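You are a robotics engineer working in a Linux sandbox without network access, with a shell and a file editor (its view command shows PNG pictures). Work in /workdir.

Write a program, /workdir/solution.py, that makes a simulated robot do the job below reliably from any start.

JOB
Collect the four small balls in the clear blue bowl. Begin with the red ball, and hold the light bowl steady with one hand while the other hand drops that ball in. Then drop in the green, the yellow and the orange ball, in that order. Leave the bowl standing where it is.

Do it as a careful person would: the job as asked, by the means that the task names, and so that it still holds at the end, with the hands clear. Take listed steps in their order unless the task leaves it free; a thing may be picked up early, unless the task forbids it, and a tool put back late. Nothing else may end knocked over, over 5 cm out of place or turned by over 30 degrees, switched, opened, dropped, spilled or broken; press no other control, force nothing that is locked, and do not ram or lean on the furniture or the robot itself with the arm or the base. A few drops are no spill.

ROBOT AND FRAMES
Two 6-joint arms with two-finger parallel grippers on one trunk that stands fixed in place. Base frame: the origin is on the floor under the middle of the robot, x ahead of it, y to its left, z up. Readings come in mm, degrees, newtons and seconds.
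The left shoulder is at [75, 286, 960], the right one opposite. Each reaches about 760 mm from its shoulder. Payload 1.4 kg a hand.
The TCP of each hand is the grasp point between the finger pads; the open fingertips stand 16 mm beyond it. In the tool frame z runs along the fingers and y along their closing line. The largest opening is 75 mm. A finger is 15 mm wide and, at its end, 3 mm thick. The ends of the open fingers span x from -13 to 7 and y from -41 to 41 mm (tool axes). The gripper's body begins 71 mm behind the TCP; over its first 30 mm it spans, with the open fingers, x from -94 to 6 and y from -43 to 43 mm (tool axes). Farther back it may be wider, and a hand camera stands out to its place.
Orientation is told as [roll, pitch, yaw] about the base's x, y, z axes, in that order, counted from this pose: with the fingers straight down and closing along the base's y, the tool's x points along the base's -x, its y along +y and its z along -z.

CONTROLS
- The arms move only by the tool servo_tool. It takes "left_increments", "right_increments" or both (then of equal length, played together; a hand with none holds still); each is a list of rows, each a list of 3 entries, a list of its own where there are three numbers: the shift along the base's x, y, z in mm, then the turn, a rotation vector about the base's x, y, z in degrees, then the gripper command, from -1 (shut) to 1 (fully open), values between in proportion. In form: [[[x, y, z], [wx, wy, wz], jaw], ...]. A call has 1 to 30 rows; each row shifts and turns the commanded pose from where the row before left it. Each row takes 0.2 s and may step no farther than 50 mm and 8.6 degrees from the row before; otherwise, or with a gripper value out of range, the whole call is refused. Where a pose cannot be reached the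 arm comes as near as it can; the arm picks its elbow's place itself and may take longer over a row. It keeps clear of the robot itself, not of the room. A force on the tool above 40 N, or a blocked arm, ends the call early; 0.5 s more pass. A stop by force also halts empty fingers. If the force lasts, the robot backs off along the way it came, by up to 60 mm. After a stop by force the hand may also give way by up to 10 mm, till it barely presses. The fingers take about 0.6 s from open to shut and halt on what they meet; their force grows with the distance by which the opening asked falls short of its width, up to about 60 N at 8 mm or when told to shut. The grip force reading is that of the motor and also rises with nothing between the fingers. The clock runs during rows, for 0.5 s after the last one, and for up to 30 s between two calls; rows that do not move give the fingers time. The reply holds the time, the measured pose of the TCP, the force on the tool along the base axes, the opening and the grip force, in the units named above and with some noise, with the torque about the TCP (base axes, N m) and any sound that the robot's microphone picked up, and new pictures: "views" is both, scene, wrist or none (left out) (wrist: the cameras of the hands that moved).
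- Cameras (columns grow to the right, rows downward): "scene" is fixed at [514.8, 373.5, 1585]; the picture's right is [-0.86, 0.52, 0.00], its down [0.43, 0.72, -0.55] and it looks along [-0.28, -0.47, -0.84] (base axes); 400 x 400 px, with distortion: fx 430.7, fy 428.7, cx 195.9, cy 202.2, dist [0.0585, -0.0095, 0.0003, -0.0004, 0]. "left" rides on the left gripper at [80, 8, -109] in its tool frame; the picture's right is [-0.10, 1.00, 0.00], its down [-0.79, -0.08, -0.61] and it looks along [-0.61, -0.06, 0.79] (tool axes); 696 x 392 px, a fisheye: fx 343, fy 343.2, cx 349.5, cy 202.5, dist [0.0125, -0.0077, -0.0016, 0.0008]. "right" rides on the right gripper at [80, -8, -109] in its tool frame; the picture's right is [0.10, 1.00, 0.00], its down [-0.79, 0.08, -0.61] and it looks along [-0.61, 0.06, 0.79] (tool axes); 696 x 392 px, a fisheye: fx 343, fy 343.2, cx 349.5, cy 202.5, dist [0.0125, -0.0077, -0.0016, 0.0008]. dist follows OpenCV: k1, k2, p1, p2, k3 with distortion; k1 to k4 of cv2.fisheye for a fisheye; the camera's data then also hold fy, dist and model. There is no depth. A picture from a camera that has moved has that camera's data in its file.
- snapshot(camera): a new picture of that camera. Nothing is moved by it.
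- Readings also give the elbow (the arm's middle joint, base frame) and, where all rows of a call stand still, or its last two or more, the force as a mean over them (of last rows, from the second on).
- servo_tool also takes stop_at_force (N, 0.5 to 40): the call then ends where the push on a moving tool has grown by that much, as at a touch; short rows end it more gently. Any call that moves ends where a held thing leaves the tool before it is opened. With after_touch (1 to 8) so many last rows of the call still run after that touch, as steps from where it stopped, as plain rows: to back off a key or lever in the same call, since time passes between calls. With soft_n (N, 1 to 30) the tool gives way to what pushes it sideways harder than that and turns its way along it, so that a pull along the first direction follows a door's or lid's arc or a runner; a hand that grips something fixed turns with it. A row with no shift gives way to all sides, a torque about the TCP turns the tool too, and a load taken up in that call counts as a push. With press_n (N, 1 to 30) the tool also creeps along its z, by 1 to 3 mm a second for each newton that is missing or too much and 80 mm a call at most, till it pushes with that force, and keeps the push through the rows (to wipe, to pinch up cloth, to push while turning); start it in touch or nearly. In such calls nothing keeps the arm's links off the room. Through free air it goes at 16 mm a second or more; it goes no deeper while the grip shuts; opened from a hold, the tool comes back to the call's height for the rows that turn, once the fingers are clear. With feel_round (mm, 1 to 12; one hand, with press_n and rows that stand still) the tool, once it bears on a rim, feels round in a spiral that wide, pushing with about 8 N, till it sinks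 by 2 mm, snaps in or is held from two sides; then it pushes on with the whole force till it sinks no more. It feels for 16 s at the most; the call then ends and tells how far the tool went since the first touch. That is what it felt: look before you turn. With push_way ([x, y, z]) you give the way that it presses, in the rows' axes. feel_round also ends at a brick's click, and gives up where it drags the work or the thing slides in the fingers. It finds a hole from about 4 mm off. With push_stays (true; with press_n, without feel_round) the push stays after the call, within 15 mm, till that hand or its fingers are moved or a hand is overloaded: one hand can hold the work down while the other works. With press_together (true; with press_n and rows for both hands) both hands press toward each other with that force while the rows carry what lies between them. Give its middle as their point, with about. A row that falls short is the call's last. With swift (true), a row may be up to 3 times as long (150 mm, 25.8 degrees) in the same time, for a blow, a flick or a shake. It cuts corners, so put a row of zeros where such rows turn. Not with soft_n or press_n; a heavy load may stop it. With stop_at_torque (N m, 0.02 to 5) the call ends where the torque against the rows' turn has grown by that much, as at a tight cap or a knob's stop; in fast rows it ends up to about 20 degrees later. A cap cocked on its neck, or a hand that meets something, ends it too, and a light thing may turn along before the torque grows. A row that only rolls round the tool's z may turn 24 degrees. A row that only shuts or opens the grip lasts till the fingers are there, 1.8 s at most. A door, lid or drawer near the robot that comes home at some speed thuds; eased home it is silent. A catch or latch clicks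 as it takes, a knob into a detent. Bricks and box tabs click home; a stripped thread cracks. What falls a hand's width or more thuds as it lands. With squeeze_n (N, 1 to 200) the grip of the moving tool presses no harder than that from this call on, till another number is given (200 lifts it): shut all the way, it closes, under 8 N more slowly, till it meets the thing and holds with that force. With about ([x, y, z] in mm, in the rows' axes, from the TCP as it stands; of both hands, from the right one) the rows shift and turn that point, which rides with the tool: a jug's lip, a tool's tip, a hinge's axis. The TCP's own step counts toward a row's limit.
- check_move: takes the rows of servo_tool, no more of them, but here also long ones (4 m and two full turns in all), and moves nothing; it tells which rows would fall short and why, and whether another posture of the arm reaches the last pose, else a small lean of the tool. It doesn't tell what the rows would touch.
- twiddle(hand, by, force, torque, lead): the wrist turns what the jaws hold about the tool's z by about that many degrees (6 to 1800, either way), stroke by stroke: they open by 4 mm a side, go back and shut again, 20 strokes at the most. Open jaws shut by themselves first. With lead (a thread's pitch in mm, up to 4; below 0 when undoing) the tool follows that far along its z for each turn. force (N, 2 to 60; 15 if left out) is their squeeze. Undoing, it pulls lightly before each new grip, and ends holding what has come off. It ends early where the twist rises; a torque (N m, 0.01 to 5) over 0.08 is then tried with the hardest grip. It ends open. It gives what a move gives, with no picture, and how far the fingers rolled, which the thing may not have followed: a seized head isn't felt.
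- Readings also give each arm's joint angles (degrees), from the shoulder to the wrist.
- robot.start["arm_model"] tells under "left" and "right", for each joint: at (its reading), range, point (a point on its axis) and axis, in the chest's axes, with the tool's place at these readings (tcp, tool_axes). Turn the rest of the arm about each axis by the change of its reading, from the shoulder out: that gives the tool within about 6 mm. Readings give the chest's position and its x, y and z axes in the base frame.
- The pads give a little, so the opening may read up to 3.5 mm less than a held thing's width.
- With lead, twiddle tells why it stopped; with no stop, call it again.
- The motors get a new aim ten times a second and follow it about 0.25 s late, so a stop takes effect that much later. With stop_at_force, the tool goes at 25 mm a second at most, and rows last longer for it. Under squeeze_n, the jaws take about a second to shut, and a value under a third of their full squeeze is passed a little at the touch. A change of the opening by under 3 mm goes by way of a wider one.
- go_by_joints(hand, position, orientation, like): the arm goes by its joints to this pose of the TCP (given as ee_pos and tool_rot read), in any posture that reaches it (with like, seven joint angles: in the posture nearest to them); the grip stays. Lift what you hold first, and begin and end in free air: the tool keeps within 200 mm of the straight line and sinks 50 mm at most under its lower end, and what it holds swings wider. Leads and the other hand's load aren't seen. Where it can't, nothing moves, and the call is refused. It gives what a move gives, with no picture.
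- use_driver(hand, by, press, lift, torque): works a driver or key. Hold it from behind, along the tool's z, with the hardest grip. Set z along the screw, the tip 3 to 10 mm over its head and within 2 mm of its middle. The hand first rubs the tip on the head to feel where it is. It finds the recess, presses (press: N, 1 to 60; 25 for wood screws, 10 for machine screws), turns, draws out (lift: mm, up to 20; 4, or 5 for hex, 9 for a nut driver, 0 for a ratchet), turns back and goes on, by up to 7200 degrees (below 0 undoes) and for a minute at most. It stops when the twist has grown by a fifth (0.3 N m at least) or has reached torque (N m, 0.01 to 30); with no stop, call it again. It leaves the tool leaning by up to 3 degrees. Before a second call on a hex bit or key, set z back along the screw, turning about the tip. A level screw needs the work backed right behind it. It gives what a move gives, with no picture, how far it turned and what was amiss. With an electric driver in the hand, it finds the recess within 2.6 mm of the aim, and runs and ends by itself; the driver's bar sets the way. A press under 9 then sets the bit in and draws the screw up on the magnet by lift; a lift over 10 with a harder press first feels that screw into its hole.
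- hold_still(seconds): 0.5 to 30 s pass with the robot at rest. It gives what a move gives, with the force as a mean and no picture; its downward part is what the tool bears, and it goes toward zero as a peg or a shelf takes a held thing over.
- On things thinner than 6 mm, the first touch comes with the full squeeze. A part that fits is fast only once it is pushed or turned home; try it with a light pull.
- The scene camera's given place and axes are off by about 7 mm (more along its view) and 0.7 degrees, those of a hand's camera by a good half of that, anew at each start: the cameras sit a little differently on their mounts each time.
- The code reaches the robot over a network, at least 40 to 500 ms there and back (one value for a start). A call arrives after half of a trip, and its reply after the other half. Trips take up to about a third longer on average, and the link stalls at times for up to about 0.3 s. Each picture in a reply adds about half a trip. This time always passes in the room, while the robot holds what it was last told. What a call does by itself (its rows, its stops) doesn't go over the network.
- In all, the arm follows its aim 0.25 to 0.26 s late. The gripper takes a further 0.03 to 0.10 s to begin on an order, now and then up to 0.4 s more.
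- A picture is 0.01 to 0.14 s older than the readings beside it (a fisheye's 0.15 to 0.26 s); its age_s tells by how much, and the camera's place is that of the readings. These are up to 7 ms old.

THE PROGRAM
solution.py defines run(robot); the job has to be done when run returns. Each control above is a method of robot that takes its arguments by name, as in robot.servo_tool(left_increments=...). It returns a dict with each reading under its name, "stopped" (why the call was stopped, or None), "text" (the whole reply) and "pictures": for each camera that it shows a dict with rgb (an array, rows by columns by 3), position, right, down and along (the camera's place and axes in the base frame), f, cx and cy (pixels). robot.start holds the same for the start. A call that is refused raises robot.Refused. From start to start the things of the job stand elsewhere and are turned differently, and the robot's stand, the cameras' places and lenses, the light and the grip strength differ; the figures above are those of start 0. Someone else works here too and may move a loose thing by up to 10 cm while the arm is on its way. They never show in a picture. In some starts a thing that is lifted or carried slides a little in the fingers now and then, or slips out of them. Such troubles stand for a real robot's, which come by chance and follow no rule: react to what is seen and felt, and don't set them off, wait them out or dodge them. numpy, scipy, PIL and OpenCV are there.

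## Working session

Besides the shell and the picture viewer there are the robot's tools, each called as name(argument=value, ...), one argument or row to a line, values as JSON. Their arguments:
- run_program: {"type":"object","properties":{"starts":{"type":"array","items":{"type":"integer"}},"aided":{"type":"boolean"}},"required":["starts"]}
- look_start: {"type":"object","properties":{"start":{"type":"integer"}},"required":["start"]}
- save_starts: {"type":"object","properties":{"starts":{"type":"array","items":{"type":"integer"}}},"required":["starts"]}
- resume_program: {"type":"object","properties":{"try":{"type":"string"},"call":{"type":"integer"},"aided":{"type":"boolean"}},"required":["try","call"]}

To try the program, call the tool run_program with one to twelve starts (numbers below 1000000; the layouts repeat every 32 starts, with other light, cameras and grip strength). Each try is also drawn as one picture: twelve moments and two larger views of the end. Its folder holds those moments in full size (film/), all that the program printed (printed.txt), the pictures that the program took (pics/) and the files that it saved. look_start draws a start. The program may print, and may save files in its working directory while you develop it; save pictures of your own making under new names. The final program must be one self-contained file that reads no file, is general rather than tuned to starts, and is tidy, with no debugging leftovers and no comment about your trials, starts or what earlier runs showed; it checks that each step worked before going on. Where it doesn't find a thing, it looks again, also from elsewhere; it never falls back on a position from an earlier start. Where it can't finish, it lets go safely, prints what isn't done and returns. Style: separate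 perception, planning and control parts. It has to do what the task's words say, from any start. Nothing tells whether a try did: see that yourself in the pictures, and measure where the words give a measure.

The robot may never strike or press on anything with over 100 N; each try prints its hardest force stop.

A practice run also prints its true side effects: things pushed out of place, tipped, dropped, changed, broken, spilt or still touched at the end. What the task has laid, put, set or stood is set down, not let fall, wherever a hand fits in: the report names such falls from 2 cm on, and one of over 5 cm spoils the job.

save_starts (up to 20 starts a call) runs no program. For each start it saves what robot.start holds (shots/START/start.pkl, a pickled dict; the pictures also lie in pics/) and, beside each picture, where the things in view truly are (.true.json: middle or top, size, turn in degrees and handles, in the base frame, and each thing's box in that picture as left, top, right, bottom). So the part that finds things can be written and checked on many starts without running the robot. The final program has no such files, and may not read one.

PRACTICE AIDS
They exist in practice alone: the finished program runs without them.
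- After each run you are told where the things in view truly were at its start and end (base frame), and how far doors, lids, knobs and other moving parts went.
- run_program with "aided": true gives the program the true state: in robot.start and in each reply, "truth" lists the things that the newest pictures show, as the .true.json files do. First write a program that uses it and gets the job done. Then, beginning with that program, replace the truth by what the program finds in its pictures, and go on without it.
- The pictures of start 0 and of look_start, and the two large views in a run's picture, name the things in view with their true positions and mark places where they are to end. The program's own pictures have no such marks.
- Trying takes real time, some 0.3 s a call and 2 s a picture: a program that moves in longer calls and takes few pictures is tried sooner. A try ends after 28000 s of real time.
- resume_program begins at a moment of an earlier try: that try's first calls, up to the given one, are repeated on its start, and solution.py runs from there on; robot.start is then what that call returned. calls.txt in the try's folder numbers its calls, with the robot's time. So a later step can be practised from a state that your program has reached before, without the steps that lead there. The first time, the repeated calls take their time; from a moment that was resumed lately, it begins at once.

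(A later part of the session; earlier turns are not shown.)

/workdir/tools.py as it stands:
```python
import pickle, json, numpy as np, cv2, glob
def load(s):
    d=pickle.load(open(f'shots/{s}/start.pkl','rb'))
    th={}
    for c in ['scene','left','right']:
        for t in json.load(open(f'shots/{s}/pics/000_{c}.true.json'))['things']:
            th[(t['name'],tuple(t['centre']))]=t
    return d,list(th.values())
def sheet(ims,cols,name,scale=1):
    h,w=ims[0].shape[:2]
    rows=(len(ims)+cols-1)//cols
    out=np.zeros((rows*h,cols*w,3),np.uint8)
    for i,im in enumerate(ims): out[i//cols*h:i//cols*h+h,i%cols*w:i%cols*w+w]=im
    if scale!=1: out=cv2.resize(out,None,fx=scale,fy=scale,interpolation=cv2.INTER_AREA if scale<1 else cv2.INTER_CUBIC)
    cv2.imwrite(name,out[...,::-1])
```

```bash
cd /workdir; python3 -c "
from tools import *
ims=[]
for s in [20, 21, 22, 23, 24, 25, 26, 27, 28, 29, 30, 31, 38, 39, 100, 133, 166, 199, 232, 265]:
    d,th=load(s)
    print(s,d['left_ee_pos'],d['right_ee_pos'],d['pictures']['scene']['position'],[(t['name'][:5],[int(v) for v in t['centre']]) for t in th], set(tuple(t['size']) for t in th))
    ims.append(d['pictures']['scene']['rgb'])
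sheet(ims,5,'view/scene.png',.8)
ims=[]
for s,c in [(1,'right'),(1,'scene'),(6,'scene'),(19,'scene'),(12,'scene'),(2,'right')]:
    d,th=load(s)
    t=[t for t in json.load(open(f'shots/{s}/pics/000_{c}.true.json'))['things'] if t['name']=='bowl'][0]
    l,u,r,b=t['box']; cx,cy=(l+r)//2,(u+b)//2; h=int(max(r-l,b-u)*.6)
    ims.append(cv2.resize(d['pictures'][c]['rgb'][cy-h:cy+h,cx-h:cx+h],(500,500),interpolation=cv2.INTER_CUBIC))
sheet(ims,3,'view/bowl.png')
"
```

```text
20 [255.8, 96.3, 1007.6] [321.5, -228.2, 1008.3] [ 830.3   12.4 1574.1] [('ball', [521, -235, 753]), ('bowl', [395, -75, 778]), ('ball', [507, 134, 753]), ('ball', [422, -245, 753]), ('ball', [395, 186, 753])] {(26.0, 26.0, 26.0), (134.0, 131.0, 77.0)}
21 [263.4, 72.6, 1008.3] [292.7, -161.2, 1007.9] [ 401.5 -687.3 1334.1] [('ball', [403, -201, 753]), ('bowl', [337, -79, 778]), ('ball', [302, 127, 753]), ('ball', [284, -246, 753]), ('ball', [476, 102, 753])] {(26.0, 26.0, 26.0), (134.0, 131.0, 77.0)}
22 [306.0, 130.7, 1008.4] [303.5, -139.1, 1008.2] [ 796.5  337.1 1505.3] [('ball', [418, -118, 753]), ('bowl', [407, 6, 778]), ('ball', [426, 122, 753]), ('ball', [370, -234, 753]), ('ball', [403, 307, 753])] {(26.0, 26.0, 26.0), (134.0, 131.0, 77.0)}
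23 [292.2, 160.0, 1008.7] [269.9, -451.0, 1006.3] [ 470.5 -568.5 1634.6] [('ball', [510, -147, 753]), ('bowl', [348, 23, 778]), ('ball', [451, 140, 753]), ('ball', [451, -180, 753]), ('ball', [338, 268, 753]), ('ball ', [625, -485, 753])] {(26.0, 26.0, 26.0), (134.0, 131.0, 77.0), (130.0, 90.0, 25.0)}
24 [309.2, 126.4, 1008.5] [254.1, -469.0, 1032.9] [ 477.2 -610.  1651.1] [('ball', [401, -203, 753]), ('bowl', [386, 24, 778]), ('ball', [521, 77, 753]), ('ball', [529, -247, 753]), ('ball', [507, 214, 753])] {(26.0, 26.0, 26.0), (134.0, 131.0, 77.0)}
25 [306.0, 128.0, 1008.6] [267.0, -455.4, 1006.7] [1413.2 -232.8 1534.6] [('ball', [503, -210, 753]), ('bowl', [398, 14, 778]), ('ball', [513, 260, 753]), ('ball', [451, -217, 753]), ('ball', [408, 225, 753]), ('ball ', [625, -485, 753])] {(26.0, 26.0, 26.0), (134.0, 131.0, 77.0), (130.0, 90.0, 25.0)}
26 [252.8, 99.5, 1008.4] [300.2, -143.7, 1008.0] [1139.3  261.9 1654.5] [('ball', [404, -168, 753]), ('bowl', [344, -62, 778]), ('ball', [393, 131, 753]), ('ball', [496, -120, 753]), ('ball', [358, 238, 753])] {(26.0, 26.0, 26.0), (134.0, 131.0, 77.0)}
27 [294.4, 158.2, 1007.9] [278.9, -437.7, 1005.2] [1156.1 -117.5 1382.4] [('ball', [581, -61, 753]), ('bowl', [413, -1, 778]), ('ball', [469, 231, 753]), ('ball', [486, -211, 753]), ('ball', [426, 367, 753])] {(26.0, 26.0, 26.0), (134.0, 131.0, 77.0)}
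28 [292.7, 160.1, 1007.8] [274.1, -445.6, 1003.1] [ 878.9 -164.5 1641.5] [('ball', [524, -261, 753]), ('bowl', [409, 95, 778]), ('ball', [433, 228, 753]), ('ball', [426, -261, 753]), ('ball', [445, 317, 753]), ('ball ', [625, -535, 753])] {(26.0, 26.0, 26.0), (134.0, 131.0, 77.0), (130.0, 90.0, 25.0)}
29 [276.9, 183.5, 1007.8] [274.9, -442.3, 1001.5] [1112.4 -197.9 1478.7] [('ball', [554, -215, 753]), ('bowl', [451, 79, 778]), ('ball', [529, 281, 753]), ('ball', [517, -293, 753]), ('ball', [561, 353, 753])] {(26.0, 26.0, 26.0), (134.0, 131.0, 77.0)}
30 [300.2, 141.1, 1008.3] [295.1, -154.1, 1008.3] [ 881.9  217.5 1492. ] [('ball', [428, -148, 753]), ('bowl', [424, -14, 778]), ('ball', [498, 234, 753]), ('ball', [504, -210, 753]), ('ball', [471, 160, 753])] {(26.0, 26.0, 26.0), (134.0, 131.0, 77.0)}
31 [256.6, 94.2, 1007.5] [303.3, -137.2, 1008.4] [ 411.1  625.2 1482.2] [('ball', [352, -120, 753]), ('bowl', [471, -12, 778]), ('ball', [401, 134, 753]), ('ball', [530, -328, 753]), ('ball', [386, 242, 753])] {(26.0, 26.0, 26.0), (134.0, 131.0, 77.0)}
38 [264.5, 63.7, 1008.8] [249.1, -477.4, 1007.8] [ 648.1 -571.1 1584. ] [('ball', [588, -178, 753]), ('bowl', [378, -32, 778]), ('ball', [416, 195, 753]), ('ball', [617, -283, 753]), ('ball', [476, 110, 753])] {(26.0, 26.0, 26.0), (134.0, 131.0, 77.0)}Traceback (most recent call last):
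  File "<string>", line 6, in <module>
    print(s,d['left_ee_pos'],d['right_ee_pos'],d['pictures']['scene']['position'],[(t['name'][:5],[int(v) for v in t['centre']]) for t in th], set(tuple(t['size']) for t in th))
                                                                                                                                               ~~~^^^^^^^^^^^^^^^^^^^^^^^^^^^^^^
  File "<string>", line 6, in <genexpr>
    print(s,d['left_ee_pos'],d['right_ee_pos'],d['pictures']['scene']['position'],[(t['name'][:5],[int(v) for v in t['centre']]) for t in th], set(tuple(t['size']) for t in th))
                                                                                                                                                         ~^^^^^^^^
KeyError: 'size'
```

View /workdir/view/scene.png

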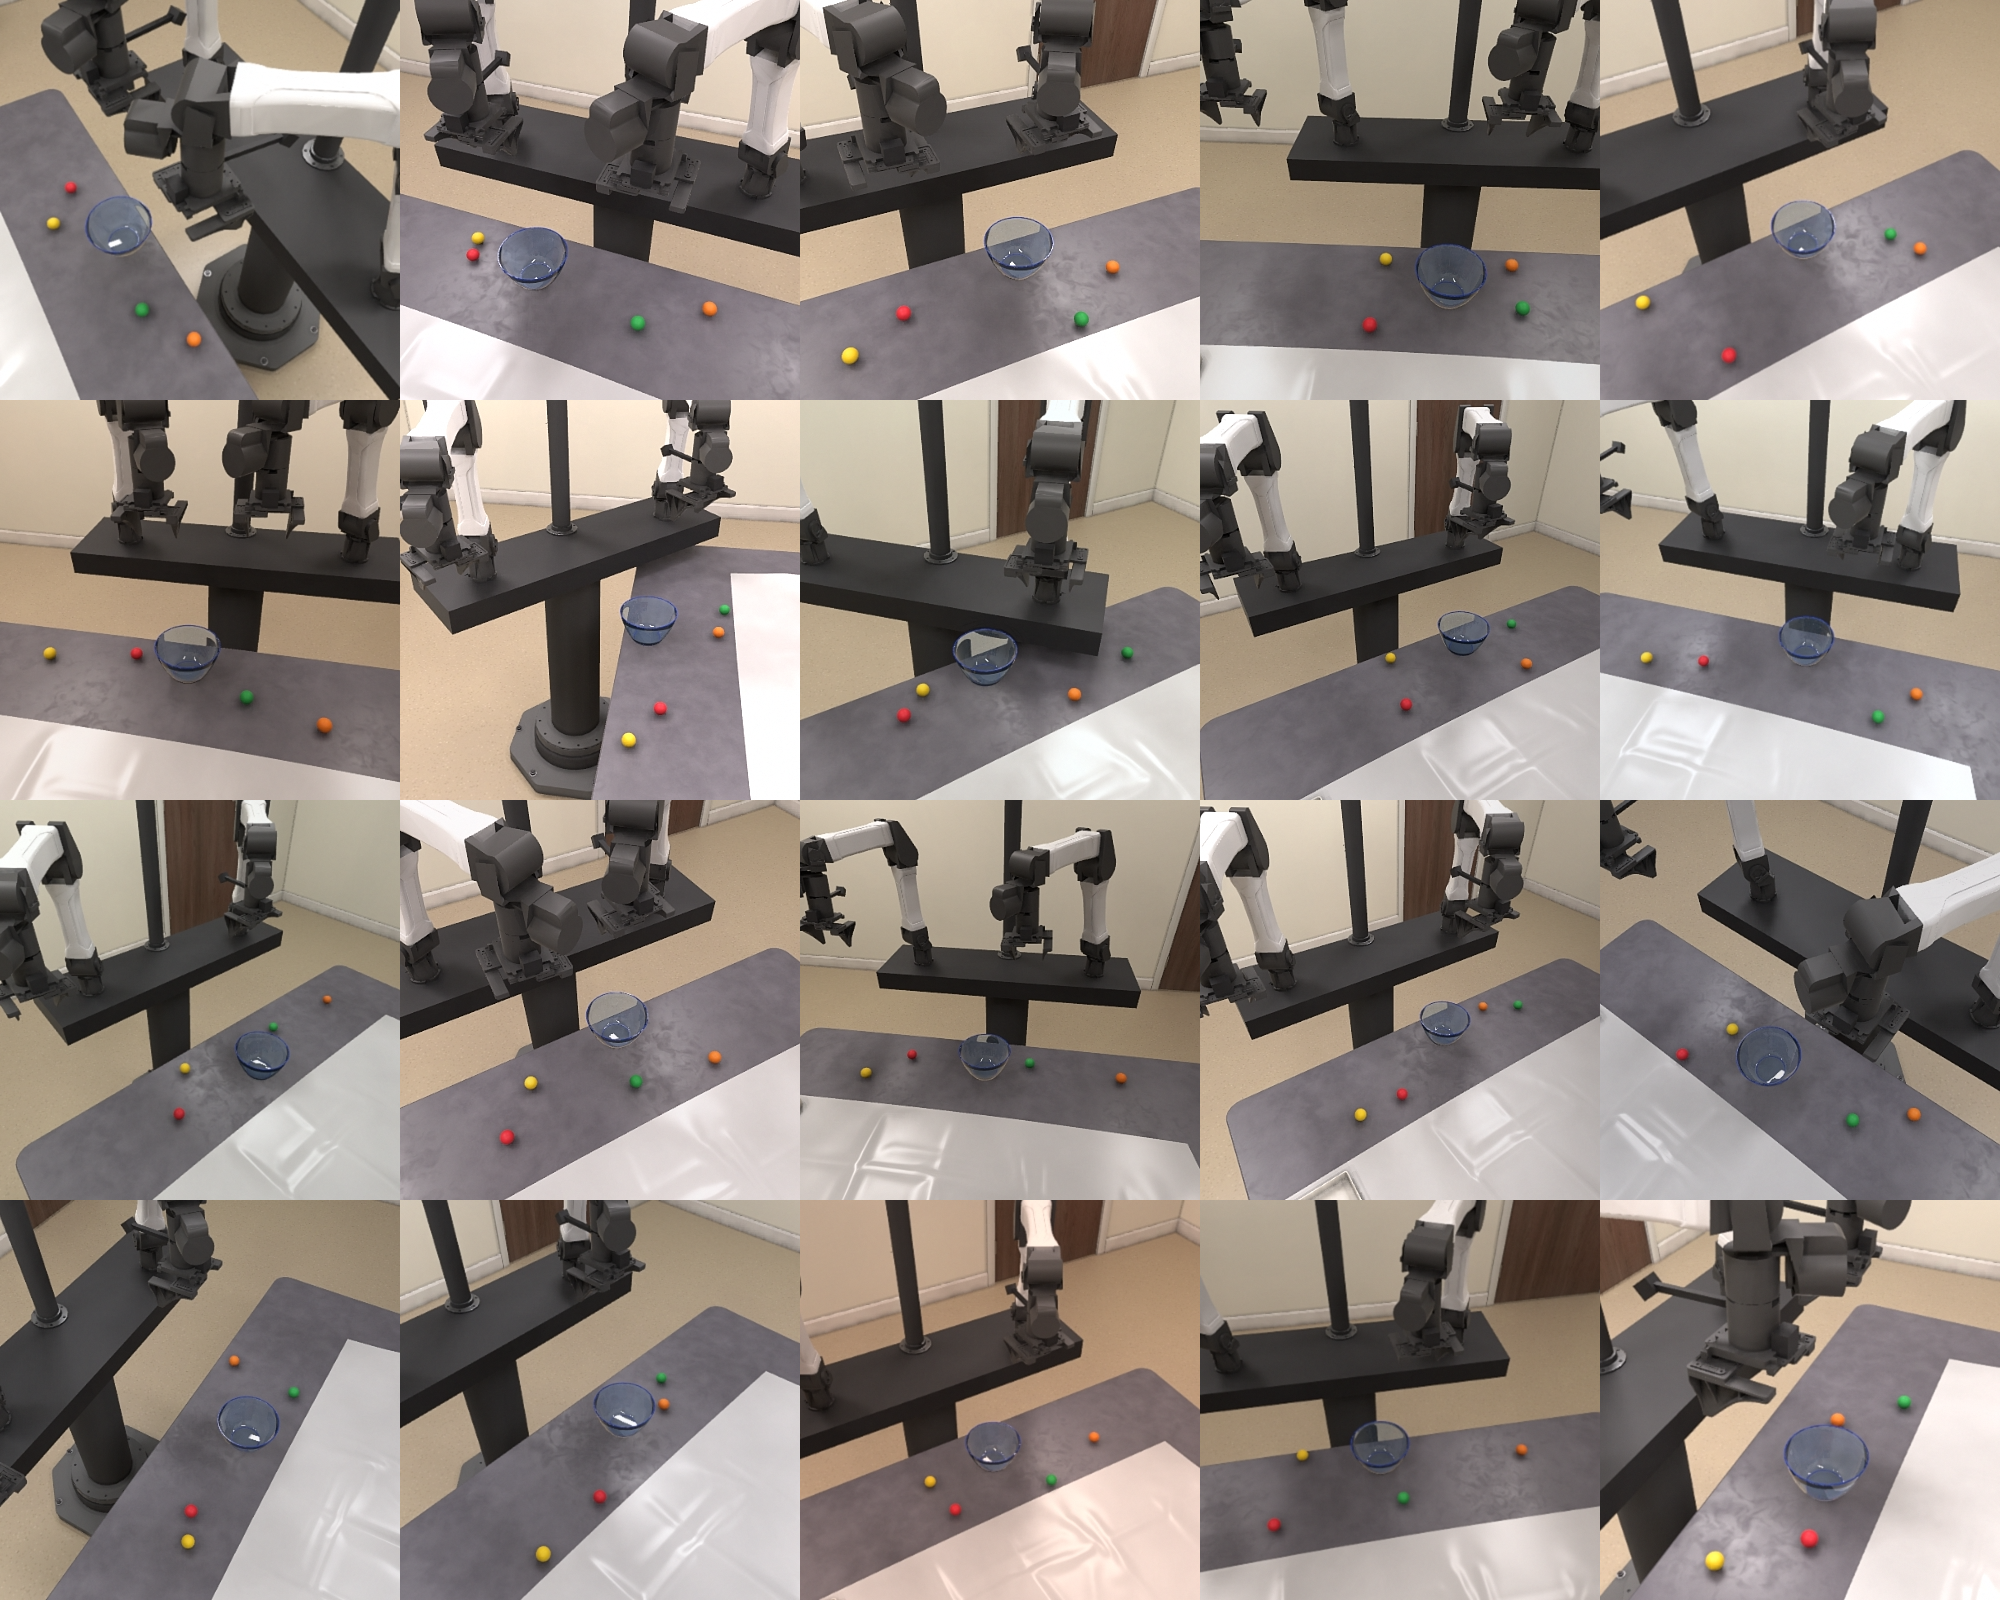

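View /workdir/view/bowl.png

```text
The path /workdir/view/bowl.png does not exist. Please provide a valid path.
```

```bash
cd /workdir; python3 -c "
from tools import *
ims=[]
for s in [39, 100, 133, 166, 199, 232, 265]:
    d,th=load(s)
    print(s,d['left_ee_pos'],d['right_ee_pos'],d['pictures']['scene']['position'],[(t['name'],[int(v) for v in t['centre']]) for t in th], [t for t in th if 'size' not in t])
ims=[]
for s,c in [(1,'right'),(1,'scene'),(6,'scene'),(19,'scene'),(12,'scene'),(2,'right')]:
    d,th=load(s)
    t=[t for t in json.load(open(f'shots/{s}/pics/000_{c}.true.json'))['things'] if t['name']=='bowl'][0]
    l,u,r,b=t['box']; cx,cy=(l+r)//2,(u+b)//2; h=int(max(r-l,b-u)*.6)
    ims.append(cv2.resize(d['pictures'][c]['rgb'][cy-h:cy+h,cx-h:cx+h],(400,400),interpolation=cv2.INTER_CUBIC))
sheet(ims,3,'view/bowl.png')
"
```

```text
39 [266.8, 345.9, 1006.8] [305.6, -301.6, 1007.0] [-209.6  716.6 1459.9] [('ball', [392, 85, 753]), ('bowl', [231, 202, 778]), ('ball', [83, 499, 753]), ('ball', [320, 94, 753]), ('ball', [247, 398, 753]), ('plastic table sheet', [548, 477, 741])] [{'name': 'plastic table sheet', 'centre': [548.0, 477.0, 741.0], 'corners': [[1084.0, 265.0, 740.0], [250.0, 950.0, 752.0], [33.0, 686.0, 740.0], [768.0, -53.0, 740.0]], 'top_z': 754.0, 'own_corners': [[33.0, 686.0, 740.0], [768.0, -53.0, 740.0], [1084.0, 265.0, 740.0], [473.0, 878.0, 740.0]], 'lies_open': 1.0, 'box': [507, 87, 735, 376]}]
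100 [301.8, 146.6, 1008.5] [282.7, -434.6, 1003.6] [1050.3 -171.9 1431.4] [('ball', [504, -156, 753]), ('bowl', [349, 88, 778]), ('ball', [424, 269, 753]), ('ball', [321, -262, 753]), ('ball', [486, 302, 753]), ('ball tray', [625, -485, 753])] []
133 [263.5, 66.5, 1009.3] [285.2, -170.8, 1032.3] [ 252.2 -662.1 1518.4] [('ball', [406, -181, 753]), ('bowl', [429, -59, 778]), ('ball', [489, 71, 753]), ('ball', [440, -370, 753]), ('ball', [528, 215, 753])] []
166 [259.6, 85.4, 1008.3] [249.5, -477.6, 1007.7] [ 478.  -689.3 1550.7] [('ball', [588, -178, 753]), ('bowl', [378, -32, 778]), ('ball', [416, 195, 753]), ('ball', [617, -283, 753]), ('ball', [476, 110, 753])] []
199 [267.5, 322.3, 1006.3] [305.7, -301.3, 1006.4] [ 842.1  292.7 1545.2] [('ball', [392, 85, 753]), ('bowl', [231, 202, 778]), ('ball', [83, 499, 753]), ('ball', [320, 94, 753]), ('ball', [247, 398, 753]), ('plastic table sheet', [548, 477, 741])] [{'name': 'plastic table sheet', 'centre': [548.0, 477.0, 741.0], 'corners': [[1084.0, 265.0, 740.0], [250.0, 950.0, 752.0], [33.0, 686.0, 740.0], [768.0, -53.0, 740.0]], 'top_z': 754.0, 'own_corners': [[33.0, 686.0, 740.0], [768.0, -53.0, 740.0], [1084.0, 265.0, 740.0], [473.0, 878.0, 740.0]], 'lies_open': 1.0, 'box': [509, 94, 736, 378]}]
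232 [283.4, 175.4, 1008.5] [273.3, -452.7, 1006.0] [ 785.8 -557.2 1520.8] [('ball', [527, -187, 753]), ('bowl', [421, 53, 778]), ('ball', [420, 240, 753]), ('ball', [374, -142, 753]), ('ball', [564, 146, 753])] []
265 [281.7, 180.0, 1007.5] [281.6, -436.0, 1004.9] [ 991.4  342.  1409.5] [('ball', [466, -158, 753]), ('bowl', [372, 80, 778]), ('ball', [507, 276, 753]), ('ball', [493, -298, 753]), ('ball', [424, 354, 753]), ('ball tray', [625, -485, 753])] []
```

View /workdir/view/bowl.png

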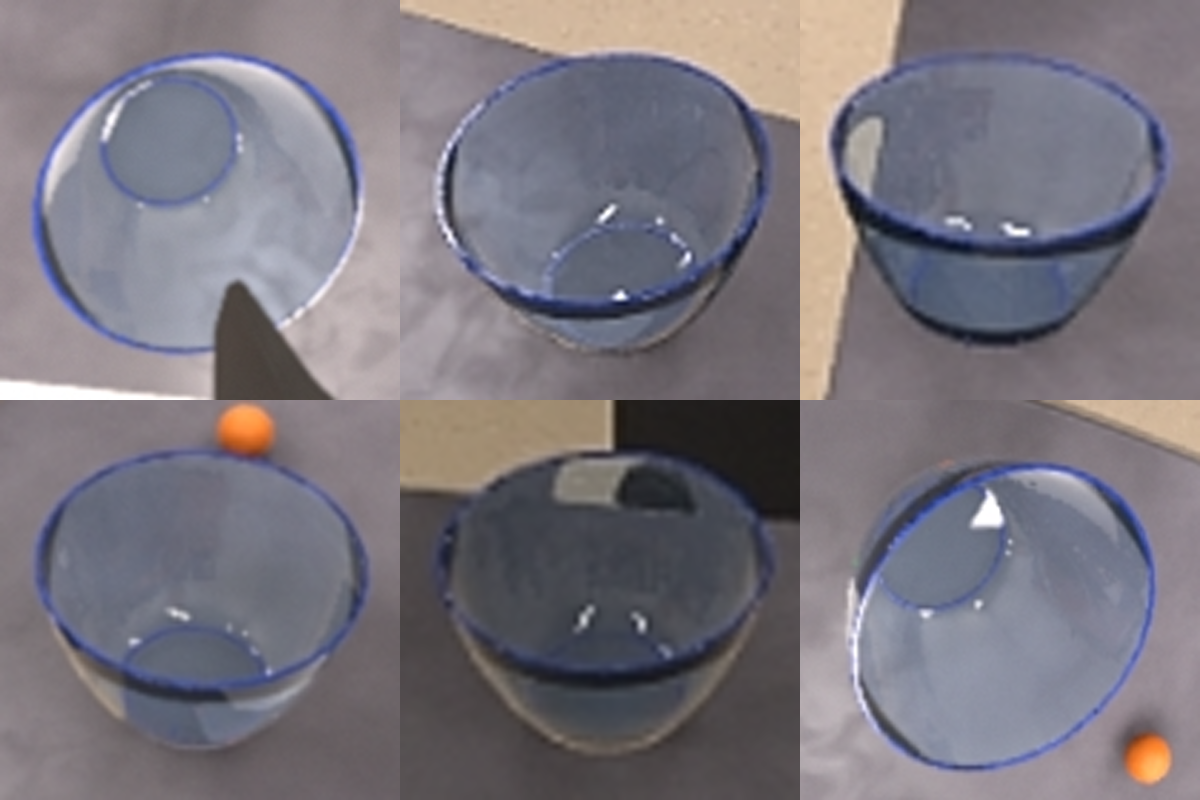

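```bash
cd /workdir; cat > solution.py <<'E'
import numpy as np, pickle
from scipy.spatial.transform import Rotation as Rot
D=np.diag([-1.,1,-1])
LOG=[]
def pose(r,h): return np.array(r[h+'_ee_pos']), Rot.from_euler('xyz',r[h+'_tool_rot'],degrees=True).as_matrix()@D
def run(robot):
    r=robot.start
    LOG.append(('start',r))
    cmd={h:pose(r,h) for h in ('left','right')}
    def go(h,p,e,jaw=1,views='none',step=30,still=0,tag=''):
        p0,R0=cmd[h]; R=Rot.from_euler('xyz',e,degrees=True).as_matrix()@D
        d=np.array(p)-p0; w=Rot.from_matrix(R@R0.T).as_rotvec(degrees=True)
        n=int(max(1,np.ceil(np.linalg.norm(d)/step),np.ceil(np.linalg.norm(w)/7)))
        rows=[[list(d/n),list(w/n),jaw]]*n+[[[0,0,0],[0,0,0],jaw]]*still
        r=robot.servo_tool(**{h+'_increments':rows},views=views)
        cmd[h]=(np.array(p,float),R)
        print(h,p,e,'->',np.round(np.array(r[h+'_ee_pos'])-p,1),r[h+'_tool_rot'],r[h+'_force'],r[h+'_opening'],r['stopped'],r['time'])
        LOG.append((tag,r)); return r
    r=go('left',[330,200,950],[0,0,0],views='wrist',still=2)
    print(r['text']); print(r.keys())
    r=go('right',[380,-220,950],[0,0,0],views='wrist',still=2)
    for i in range(3): go('right',[380,-220,950],[0,0,0])
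    for i in range(1,6): go('right',[380+2*i,-220,950],[0,0,0])
    for i in range(4,-1,-1): go('right',[380+2*i,-220,950],[0,0,0])
    for i in range(1,6): go('right',[380,-220+2*i,950],[0,0,0])
    for i in range(4,-1,-1): go('right',[380,-220+2*i,950],[0,0,0])
    for i in range(1,6): go('right',[380,-220,950-2*i],[0,0,0])
    for i in range(4,-1,-1): go('right',[380,-220,950-2*i],[0,0,0])
    for j in (0.5,0,-0.3,-1): go('right',[380,-220,950],[0,0,0],jaw=j,views='wrist',still=4)
    go('right',[420,-220,900],[0,0,0],views='wrist',still=3)
    go('right',[420,-220,860],[0,0,0],views='wrist',still=3)
    go('right',[420,-220,860],[0,20,0],views='wrist',still=3)
    go('right',[420,-150,900],[0,0,45],views='wrist',still=3)
    c=robot.check_move(right_increments=[[[400,0,0],[0,0,0],1]]); print(c)
    go('right',[400,-100,920],[0,0,0],views='none',still=3)
    go('left',[400,130,1000],[0,0,0],views='none',still=3)
    go('left',[400,130,1000],[-25,0,-90],views='both',still=3)
    go('left',[400,130,1000],[0,-35,-90],views='both',still=3)
    go('right',[400,-100,920],[0,0,90],views='both',still=3)
    go('right',[400,-100,920],[0,0,90],views='both',jaw=-.3,still=3)
    r=robot.snapshot(camera='left'); print(r.keys(), r['text']); LOG.append(('snap',r))
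    pickle.dump(LOG,open('log.pkl','wb'))
E
```

```text
(no output)
```

run_program(
  starts=[0],
  aided=true,
)

```text
start 0: the program ran to its end; ended at 71 s after 51 calls; force stops 0; side effects: none; picture: runs/003_start0/film.png
truly, at the start (base frame, mm): ball middle [444.0, -283.0, 753.0], turned 114.0 degrees; bowl middle [400.0, -98.0, 778.0], turned 102.0 degrees; ball middle [439.0, 66.0, 753.0], turned 179.0 degrees; ball middle [514.0, -211.0, 753.0], turned -52.0 degrees; ball middle [382.0, 168.0, 753.0], turned 126.0 degrees
truly, at the end (base frame, mm): ball middle [444.0, -283.0, 753.0], turned 114.0 degrees; bowl middle [400.0, -98.0, 778.0], turned 102.0 degrees; ball middle [439.0, 66.0, 753.0], turned 179.0 degrees; ball middle [514.0, -211.0, 753.0], turned -52.0 degrees; ball middle [382.0, 168.0, 753.0], turned 126.0 degrees
 [420, -220, 900] [0, 0, 0] -> [-2.3  1.2  2.4] [0.1, 0.0, -0.2] [-5.1, -1.1, -1.2] 74.8 None 47.6
right [420, -220, 860] [0, 0, 0] -> [2.1 1.6 5.1] [0.2, -0.7, -0.2] [-0.7, 0.5, 1.1] 74.8 None 49.6
right [420, -220, 860] [0, 20, 0] -> [0.5 1.1 2.1] [-0.4, 19.3, -0.2] [-6.7, -0.8, -1.0] 74.8 None 51.7
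right [420, -150, 900] [0, 0, 45] -> [-0.4  0.9 -4.1] [0.7, 0.6, 44.4] [4.3, 2.0, 0.6] 74.8 None 54.8
{'stopped': None, 'text': 'right hand would fall short: row 1 (row 1: joint 4 at its end (1 is at the shoulder); short by 327.0 mm and 0.0 degrees; no clear posture reaches the last pose from here)', 'right hand would fall short': 'row 1 (row 1: joint 4 at its end (1 is at the shoulder); short by 327.0 mm and 0.0 degrees; no clear posture reaches the last pose from here)', 'truth': [{'name': 'ball', 'centre': [444.0, -283.0, 753.0], 'size': [26.0, 26.0, 26.0], 'yaw': 114.0, 'tilt': 0, 'foot_top_z': [740.0, 766.0]}, {'name': 'bowl', 'centre': [400.0, -98.0, 778.0], 'size': [134.0, 131.0, 77.0], 'yaw': 102.0, 'tilt': 0, 'foot_top_z': [740.0, 817.0]}, {'name': 'ball', 'centre': [439.0, 66.0, 753.0], 'size': [26.0, 26.0, 26.0], 'yaw': 179.0, 'tilt': 0, 'foot_top_z': [740.0, 766.0]}, {'name': 'ball', 'centre': [514.0, -211.0, 753.0], 'size': [26.0, 26.0, 26.0], 'yaw': -52.0, 'tilt': 0, 'foot_top_z': [740.0, 766.0]}, {'name': 'ball', 'centre': [382.0, 168.0, 753.0], 'size': [26.0, 26.0, 26.0], 'yaw': 126.0, 'tilt': 0, 'foot_top_z': [740.0, 766.0]}, {'name': 'plastic table sheet', 'centre': [825.0, -100.0, 741.0], 'corners': [[1054.0, -629.0, 740.0], [949.0, 445.0, 752.0], [609.0, 412.0, 740.0], [606.0, -630.0, 740.0]], 'top_z': 754.0, 'own_corners': [[609.0, 412.0, 740.0], [606.0, -630.0, 740.0], [1054.0, -629.0, 740.0], [1055.0, 237.0, 740.0]], 'lies_open': 1.0}], 'pictures': {}}
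right [400, -100, 920] [0, 0, 0] -> [-0.9 -1.1 -6.5] [-0.3, 0.9, 0.2] [-0.5, -1.5, -2.1] 74.8 None 58.0
left [400, 130, 1000] [0, 0, 0] -> [-6.3  9.3 -4.3] [-0.3, -1.2, -0.1] [-3.0, 2.4, -2.6] 74.9 None 59.5
left [400, 130, 1000] [-25, 0, -90] -> [-8.6  8.8 -6. ] [-1.6, 0.2, -5.6] [-6.0, 2.3, -2.0] 74.9 None 60.7
left [400, 130, 1000] [0, -35, -90] -> [ -8.3   6.6 -10. ] [-36.6, -23.3, 8.8] [3.1, -0.8, 0.9] 74.9 None 63.8
right [400, -100, 920] [0, 0, 90] -> [-0.2  0.3 -4. ] [0.6, 0.5, 89.2] [3.2, 2.8, 0.0] 74.8 None 68.0
right [400, -100, 920] [0, 0, 90] -> [-0.1  0.5 -3.8] [0.5, 0.4, 89.7] [4.7, 2.2, 1.0] 26.2 None 70.2
dict_keys(['stopped', 'text', 'taken', 'truth', 'pictures']) taken
```

```bash
cd /workdir; ls runs/003_start0 runs/003_start0/pics; cat runs/003_start0/printed.txt | cut -c1-200; head -5 runs/003_start0/calls.txt | cut -c1-300
```

```text
runs/003_start0:
calls.txt
film
film.png
log.pkl
pics
printed.txt
solution.py

runs/003_start0/pics:
000_left.json
000_left.png
000_right.json
000_right.png
000_scene.json
000_scene.png
001_left.json
001_left.png
002_right.json
002_right.png
042_right.json
042_right.png
043_right.json
043_right.png
045_right.json
045_right.png
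046_right.json
046_right.png
047_right.json
047_right.png
049_right.json
049_right.png
050_right.json
050_right.png
051_right.json
051_right.png
056_left.json
056_left.png
056_scene.json
056_scene.png
057_left.json
057_left.png
057_scene.json
057_scene.png
058_right.json
058_right.png
058_scene.json
058_scene.png
059_right.json
059_right.png
059_scene.json
059_scene.png
060_left.json
060_left.png
left [330, 200, 950] [0, 0, 0] -> [1.2 1.  4.2] [0.3, -0.8, 0.0] [0.0, 0.3, 1.9] 74.9 None 2.3
time: 2.3
left_ee_pos: [331.2, 201.0, 954.2]
left_tool_rot: [0.3, -0.8, 0.0]
left_force: [0.0, 0.3, 1.9]
left_mean force: [-0.36, 0.05, 2.12]
left_ft_torque: [0.09, 0.01, 0.01]
left_opening: 74.9
left_finger_force: 0.0
left_joint angles: [17.7, 12.3, 0.0, 96.7, 70.3, 90.5, 17.7]
left_elbow: [130.4, 278.5, 1217.3]
right_ee_pos: [276.6, -185.4, 1032.9]
right_tool_rot: [0.4, 0.0, 0.1]
right_force: [0.1, 0.6, 0.2]
right_mean force: [0.01, 0.25, 0.37]
right_ft_torque: [0.03, -0.02, 0.02]
right_opening: 75.0
right_finger_force: 0.1
right_joint angles: [23.5, 3.7, 0.0, 88.7, 87.4, 89.6, 23.4]
right_elbow: [94.1, -283.6, 1222.1]
left joints allow a turn about the tool's z of: [140.0, -100.0]
chest position: [0.0, 0.1, 960.1]
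chest axes: [[1.0, 0.0, 0.0], [0.0, 1.0, 0.0], [0.0, 0.0, 1.0]]
dict_keys(['stopped', 'text', 'time', 'left_ee_pos', 'left_tool_rot', 'left_force', 'left_mean force', 'left_ft_torque', 'left_opening', 'left_finger_force', 'left_joint angles', 'left_elbow', 'right_
right [380, -220, 950] [0, 0, 0] -> [-3.   0.3  1.5] [0.1, 0.0, -0.2] [-5.2, -0.2, -1.2] 75.0 None 4.6
right [380, -220, 950] [0, 0, 0] -> [-2.9  0.3  1.5] [0.1, 0.0, -0.2] [-5.0, -0.4, -0.8] 75.0 None 5.7
right [380, -220, 950] [0, 0, 0] -> [-2.9  0.3  1.6] [0.1, -0.1, -0.2] [-4.6, 0.4, -1.1] 75.0 None 6.7
right [380, -220, 950] [0, 0, 0] -> [-2.8  0.3  1.6] [0.1, -0.1, -0.2] [-4.8, -0.5, -1.3] 75.0 None 7.7
right [382, -220, 950] [0, 0, 0] -> [-1.9  0.8  1.2] [0.1, -0.2, -0.2] [-5.3, -0.7, -1.2] 75.0 None 8.6
right [384, -220, 950] [0, 0, 0] -> [-1.9  1.5  1.5] [0.2, -0.3, -0.2] [-7.2, -0.8, -2.8] 75.0 None 9.6
right [386, -220, 950] [0, 0, 0] -> [-1.4  1.7  1.3] [0.2, -0.4, -0.2] [-4.4, 0.2, -2.4] 75.0 None 10.6
right [388, -220, 950] [0, 0, 0] -> [-1.6  1.5  1.2] [0.2, -0.4, -0.2] [-6.3, -0.7, -1.4] 75.0 None 11.6
right [390, -220, 950] [0, 0, 0] -> [-1.3  2.1  0.5] [0.2, -0.3, -0.2] [-5.0, -0.6, -1.5] 75.0 None 12.6
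right [388, -220, 950] [0, 0, 0] -> [0.4 1.3 0.5] [0.2, -0.3, -0.2] [-1.2, -0.4, 0.6] 75.0 None 13.5
right [386, -220, 950] [0, 0, 0] -> [ 1.5  1.6 -0.5] [0.1, -0.1, -0.2] [3.6, 1.1, 0.4] 75.0 None 14.5
right [384, -220, 950] [0, 0, 0] -> [ 0.1  0.9 -3.3] [0.0, 0.6, -0.1] [3.9, 0.3, 1.1] 75.0 None 15.5
right [382, -220, 950] [0, 0, 0] -> [ 0.4  0.9 -2.7] [0.0, 0.5, -0.1] [5.1, 1.6, 0.4] 75.0 None 16.5
right [380, -220, 950] [0, 0, 0] -> [ 0.4  0.2 -1.8] [0.0, 0.5, -0.1] [4.8, 1.1, 0.3] 75.0 None 17.4
right [380, -218, 950] [0, 0, 0] -> [ 0.4 -0.5 -1.7] [0.0, 0.5, 0.0] [4.2, 0.7, 0.7] 75.0 None 18.4
right [380, -216, 950] [0, 0, 0] -> [-0.1 -1.3 -1.8] [0.0, 0.5, 0.1] [2.3, 1.1, 0.2] 75.0 None 19.4
right [380, -214, 950] [0, 0, 0] -> [-0.7 -1.3 -1.9] [0.0, 0.5, 0.2] [1.6, -0.6, -0.1] 75.0 None 20.4
right [380, -212, 950] [0, 0, 0] -> [-0.9 -1.1 -1.8] [0.0, 0.5, 0.2] [2.2, -0.7, 0.2] 75.0 None 21.3
right [380, -210, 950] [0, 0, 0] -> [-1.4 -1.  -1.7] [0.0, 0.5, 0.1] [0.8, -0.3, -1.0] 75.0 None 22.3
right [380, -212, 950] [0, 0, 0] -> [-1.2  0.  -1.7] [0.0, 0.4, 0.0] [3.8, 1.4, 1.0] 75.0 None 23.3
right [380, -214, 950] [0, 0, 0] -> [-0.9  1.5 -1.7] [0.0, 0.5, -0.1] [2.0, 1.2, 1.3] 75.0 None 24.3
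right [380, -216, 950] [0, 0, 0] -> [-0.1  1.7 -1.9] [0.0, 0.3, -0.2] [0.5, 0.8, -0.2] 75.0 None 25.2
right [380, -218, 950] [0, 0, 0] -> [ 0.5  1.9 -1.9] [0.0, 0.3, -0.2] [3.8, 1.1, 0.5] 75.0 None 26.2
right [380, -220, 950] [0, 0, 0] -> [ 0.5  1.8 -2.4] [0.0, 0.4, -0.2] [3.8, 1.9, 1.6] 75.0 None 27.2
right [380, -220, 948] [0, 0, 0] -> [ 0.2  1.3 -2.5] [0.0, 0.4, -0.2] [4.5, 1.4, 0.7] 75.0 None 28.2
right [380, -220, 946] [0, 0, 0] -> [ 0.6  2.  -1.4] [0.0, 0.3, -0.2] [2.1, 0.8, 1.8] 75.0 None 29.2
right [380, -220, 944] [0, 0, 0] -> [ 0.2  1.2 -1.7] [0.0, 0.3, -0.2] [4.1, 0.4, 1.2] 75.0 None 30.1
right [380, -220, 942] [0, 0, 0] -> [ 0.4  1.3 -0.9] [0.0, 0.2, -0.2] [2.9, 0.9, 0.9] 75.0 None 31.1
right [380, -220, 940] [0, 0, 0] -> [ 0.4  1.2 -1.6] [0.0, 0.2, -0.1] [3.7, 2.1, 1.4] 75.0 None 32.1
right [380, -220, 942] [0, 0, 0] -> [ 0.   1.2 -3.4] [0.0, 0.3, -0.1] [0.6, -0.7, -0.6] 75.0 None 33.1
right [380, -220, 944] [0, 0, 0] -> [-1.5  1.  -4.8] [-0.1, 0.6, -0.1] [-2.0, 0.6, -2.2] 75.0 None 34.0
right [380, -220, 946] [0, 0, 0] -> [-1.1  1.4 -4.6] [-0.1, 0.6, -0.1] [-2.2, -0.9, -2.7] 75.0 None 35.0
right [380, -220, 948] [0, 0, 0] -> [-1.2  0.9 -5.5] [-0.1, 0.6, -0.1] [-0.3, -1.1, -1.9] 75.0 None 36.0
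right [380, -220, 950] [0, 0, 0] -> [-1.9  1.2 -5.9] [-0.1, 0.8, -0.1] [-0.8, 0.3, -2.2] 75.0 None 37.0
right [380, -220, 950] [0, 0, 0] -> [-1.1  1.1 -3.7] [0.0, 0.6, -0.1] [-1.3, -0.5, -1.6] 56.3 None 39.4
right [380, -220, 950] [0, 0, 0] -> [-0.8  0.8 -3.6] [0.0, 0.6, -0.2] [-0.5, 0.4, -1.7] 38.0 None 41.5
right [380, -220, 950] [0, 0, 0] -> [-0.7  0.9 -3.5] [0.0, 0.6, -0.2] [1.5, 0.2, -0.3] 25.9 None 43.4
right [380, -220, 950] [0, 0, 0] -> [-0.7  0.9 -3.4] [0.0, 0.5, -0.2] [1.3, 0.5, -1.3] 0.1 None 45.5
right [420, -220, 900] [0, 0, 0] -> [-2.3  1.2  2.4] [0.1, 0.0, -0.2] [-5.1, -1.1, -1.2] 74.8 None 47.6
right [420, -220, 860] [0, 0, 0] -> [2.1 1.6 5.1] [0.2, -0.7, -0.2] [-0.7, 0.5, 1.1] 74.8 None 49.6
right [420, -220, 860] [0, 20, 0] -> [0.5 1.1 2.1] [-0.4, 19.3, -0.2] [-6.7, -0.8, -1.0] 74.8 None 51.7
right [420, -150, 900] [0, 0, 45] -> [-0.4  0.9 -4.1] [0.7, 0.6, 44.4] [4.3, 2.0, 0.6] 74.8 None 54.8
{'stopped': None, 'text': 'right hand would fall short: row 1 (row 1: joint 4 at its end (1 is at the shoulder); short by 327.0 mm and 0.0 degrees; no clear posture reaches the last pose from here)', 
right [400, -100, 920] [0, 0, 0] -> [-0.9 -1.1 -6.5] [-0.3, 0.9, 0.2] [-0.5, -1.5, -2.1] 74.8 None 58.0
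left [400, 130, 1000] [0, 0, 0] -> [-6.3  9.3 -4.3] [-0.3, -1.2, -0.1] [-3.0, 2.4, -2.6] 74.9 None 59.5
left [400, 130, 1000] [-25, 0, -90] -> [-8.6  8.8 -6. ] [-1.6, 0.2, -5.6] [-6.0, 2.3, -2.0] 74.9 None 60.7
left [400, 130, 1000] [0, -35, -90] -> [ -8.3   6.6 -10. ] [-36.6, -23.3, 8.8] [3.1, -0.8, 0.9] 74.9 None 63.8
right [400, -100, 920] [0, 0, 90] -> [-0.2  0.3 -4. ] [0.6, 0.5, 89.2] [3.2, 2.8, 0.0] 74.8 None 68.0
right [400, -100, 920] [0, 0, 90] -> [-0.1  0.5 -3.8] [0.5, 0.4, 89.7] [4.7, 2.2, 1.0] 26.2 None 70.2
dict_keys(['stopped', 'text', 'taken', 'truth', 'pictures']) taken
1 2.3 s servo_tool
2 4.6 s servo_tool
3 5.7 s servo_tool
4 6.7 s servo_tool
5 7.7 s servo_tool
```

```bash
cd /workdir; python3 -c "
import pickle
from tools import *
L=pickle.load(open('runs/003_start0/log.pkl','rb'))
for i in (-7,-6,-5,-4): 
    print([ (k,v) for k,v in L[i][1].items() if k not in ('text','truth','pictures') and not k.startswith(('right_','chest'))]); print()
P=[r['pictures'] for t,r in L if r['pictures']]
ims=[P[i]['right']['rgb'] for i in (2,5,6,8)]
sheet(ims,2,'view/a.png')
ims=[P[-5]['left']['rgb'],P[-1]['left']['rgb']]+[np.pad(cv2.resize(P[i]['scene']['rgb'],(392,392)),((0,0),(0,304),(0,0))) for i in (-5,-2)]
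sheet(ims,2,'view/b.png')
"
```

```text
[('stopped', None), ('time', 58.0), ('left_ee_pos', [330.2, 201.4, 952.0]), ('left_tool_rot', [0.3, -0.4, 0.0]), ('left_force', [-0.2, -0.3, -0.2]), ('left_mean force', [-0.41, 0.16, 0.17]), ('left_ft_torque', [0.08, 0.01, 0.04]), ('left_opening', 74.9), ('left_finger_force', 0.0), ('left_joint angles', [17.6, 12.5, 0.0, 97.0, 70.3, 90.4, 17.7]), ('left_elbow', [134.6, 278.0, 1219.8]), ("right joints allow a turn about the tool's z of", [90.0, -150.0])]

[('stopped', None), ('time', 59.5), ('left_ee_pos', [393.7, 139.3, 995.7]), ('left_tool_rot', [-0.3, -1.2, -0.1]), ('left_force', [-3.0, 2.4, -2.6]), ('left_ft_torque', [0.03, -0.05, -0.02]), ('left_opening', 74.9), ('left_finger_force', 0.1), ('left_joint angles', [23.2, 31.7, 0.0, 60.2, 87.0, 90.2, 23.0]), ('left_elbow', [204.4, 236.3, 1184.8]), ('left hand out of reach, approached as far as the arm can', 'row 4 (row 4: joint 4 at its end (1 is at the shoulder); short by 11.0 mm and 0.0 degrees)'), ("left joints allow a turn about the tool's z of", [150.0, -90.0])]

[('stopped', None), ('time', 60.7), ('left_ee_pos', [391.4, 138.8, 994.0]), ('left_tool_rot', [-1.6, 0.2, -5.6]), ('left_force', [-6.0, 2.3, -2.0]), ('left_ft_torque', [-0.03, -0.04, -0.01]), ('left_opening', 74.9), ('left_finger_force', 0.0), ('left_joint angles', [23.2, 32.6, 0.0, 59.4, 87.8, 88.4, 17.5]), ('left_elbow', [209.9, 235.8, 1180.1]), ('left hand out of reach, approached as far as the arm can', 'row 2 (row 2: joint 4 at its end (1 is at the shoulder); short by 2.0 mm and 7.0 degrees)'), ("left joints allow a turn about the tool's z of", [140.0, -100.0])]

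[('stopped', None), ('time', 63.8), ('left_ee_pos', [391.7, 136.6, 990.0]), ('left_tool_rot', [-36.6, -23.3, 8.8]), ('left_force', [3.1, -0.8, 0.9]), ('left_mean force', [3.75, -1.24, 1.38]), ('left_ft_torque', [0.08, 0.08, 0.0]), ('left_opening', 74.9), ('left_finger_force', 0.0), ('left_joint angles', [12.5, -0.1, 0.0, 111.5, 33.9, 63.9, 21.8]), ('left_elbow', [78.1, 296.5, 1224.3]), ("left joints allow a turn about the tool's z of", [140.0, -100.0])]
```

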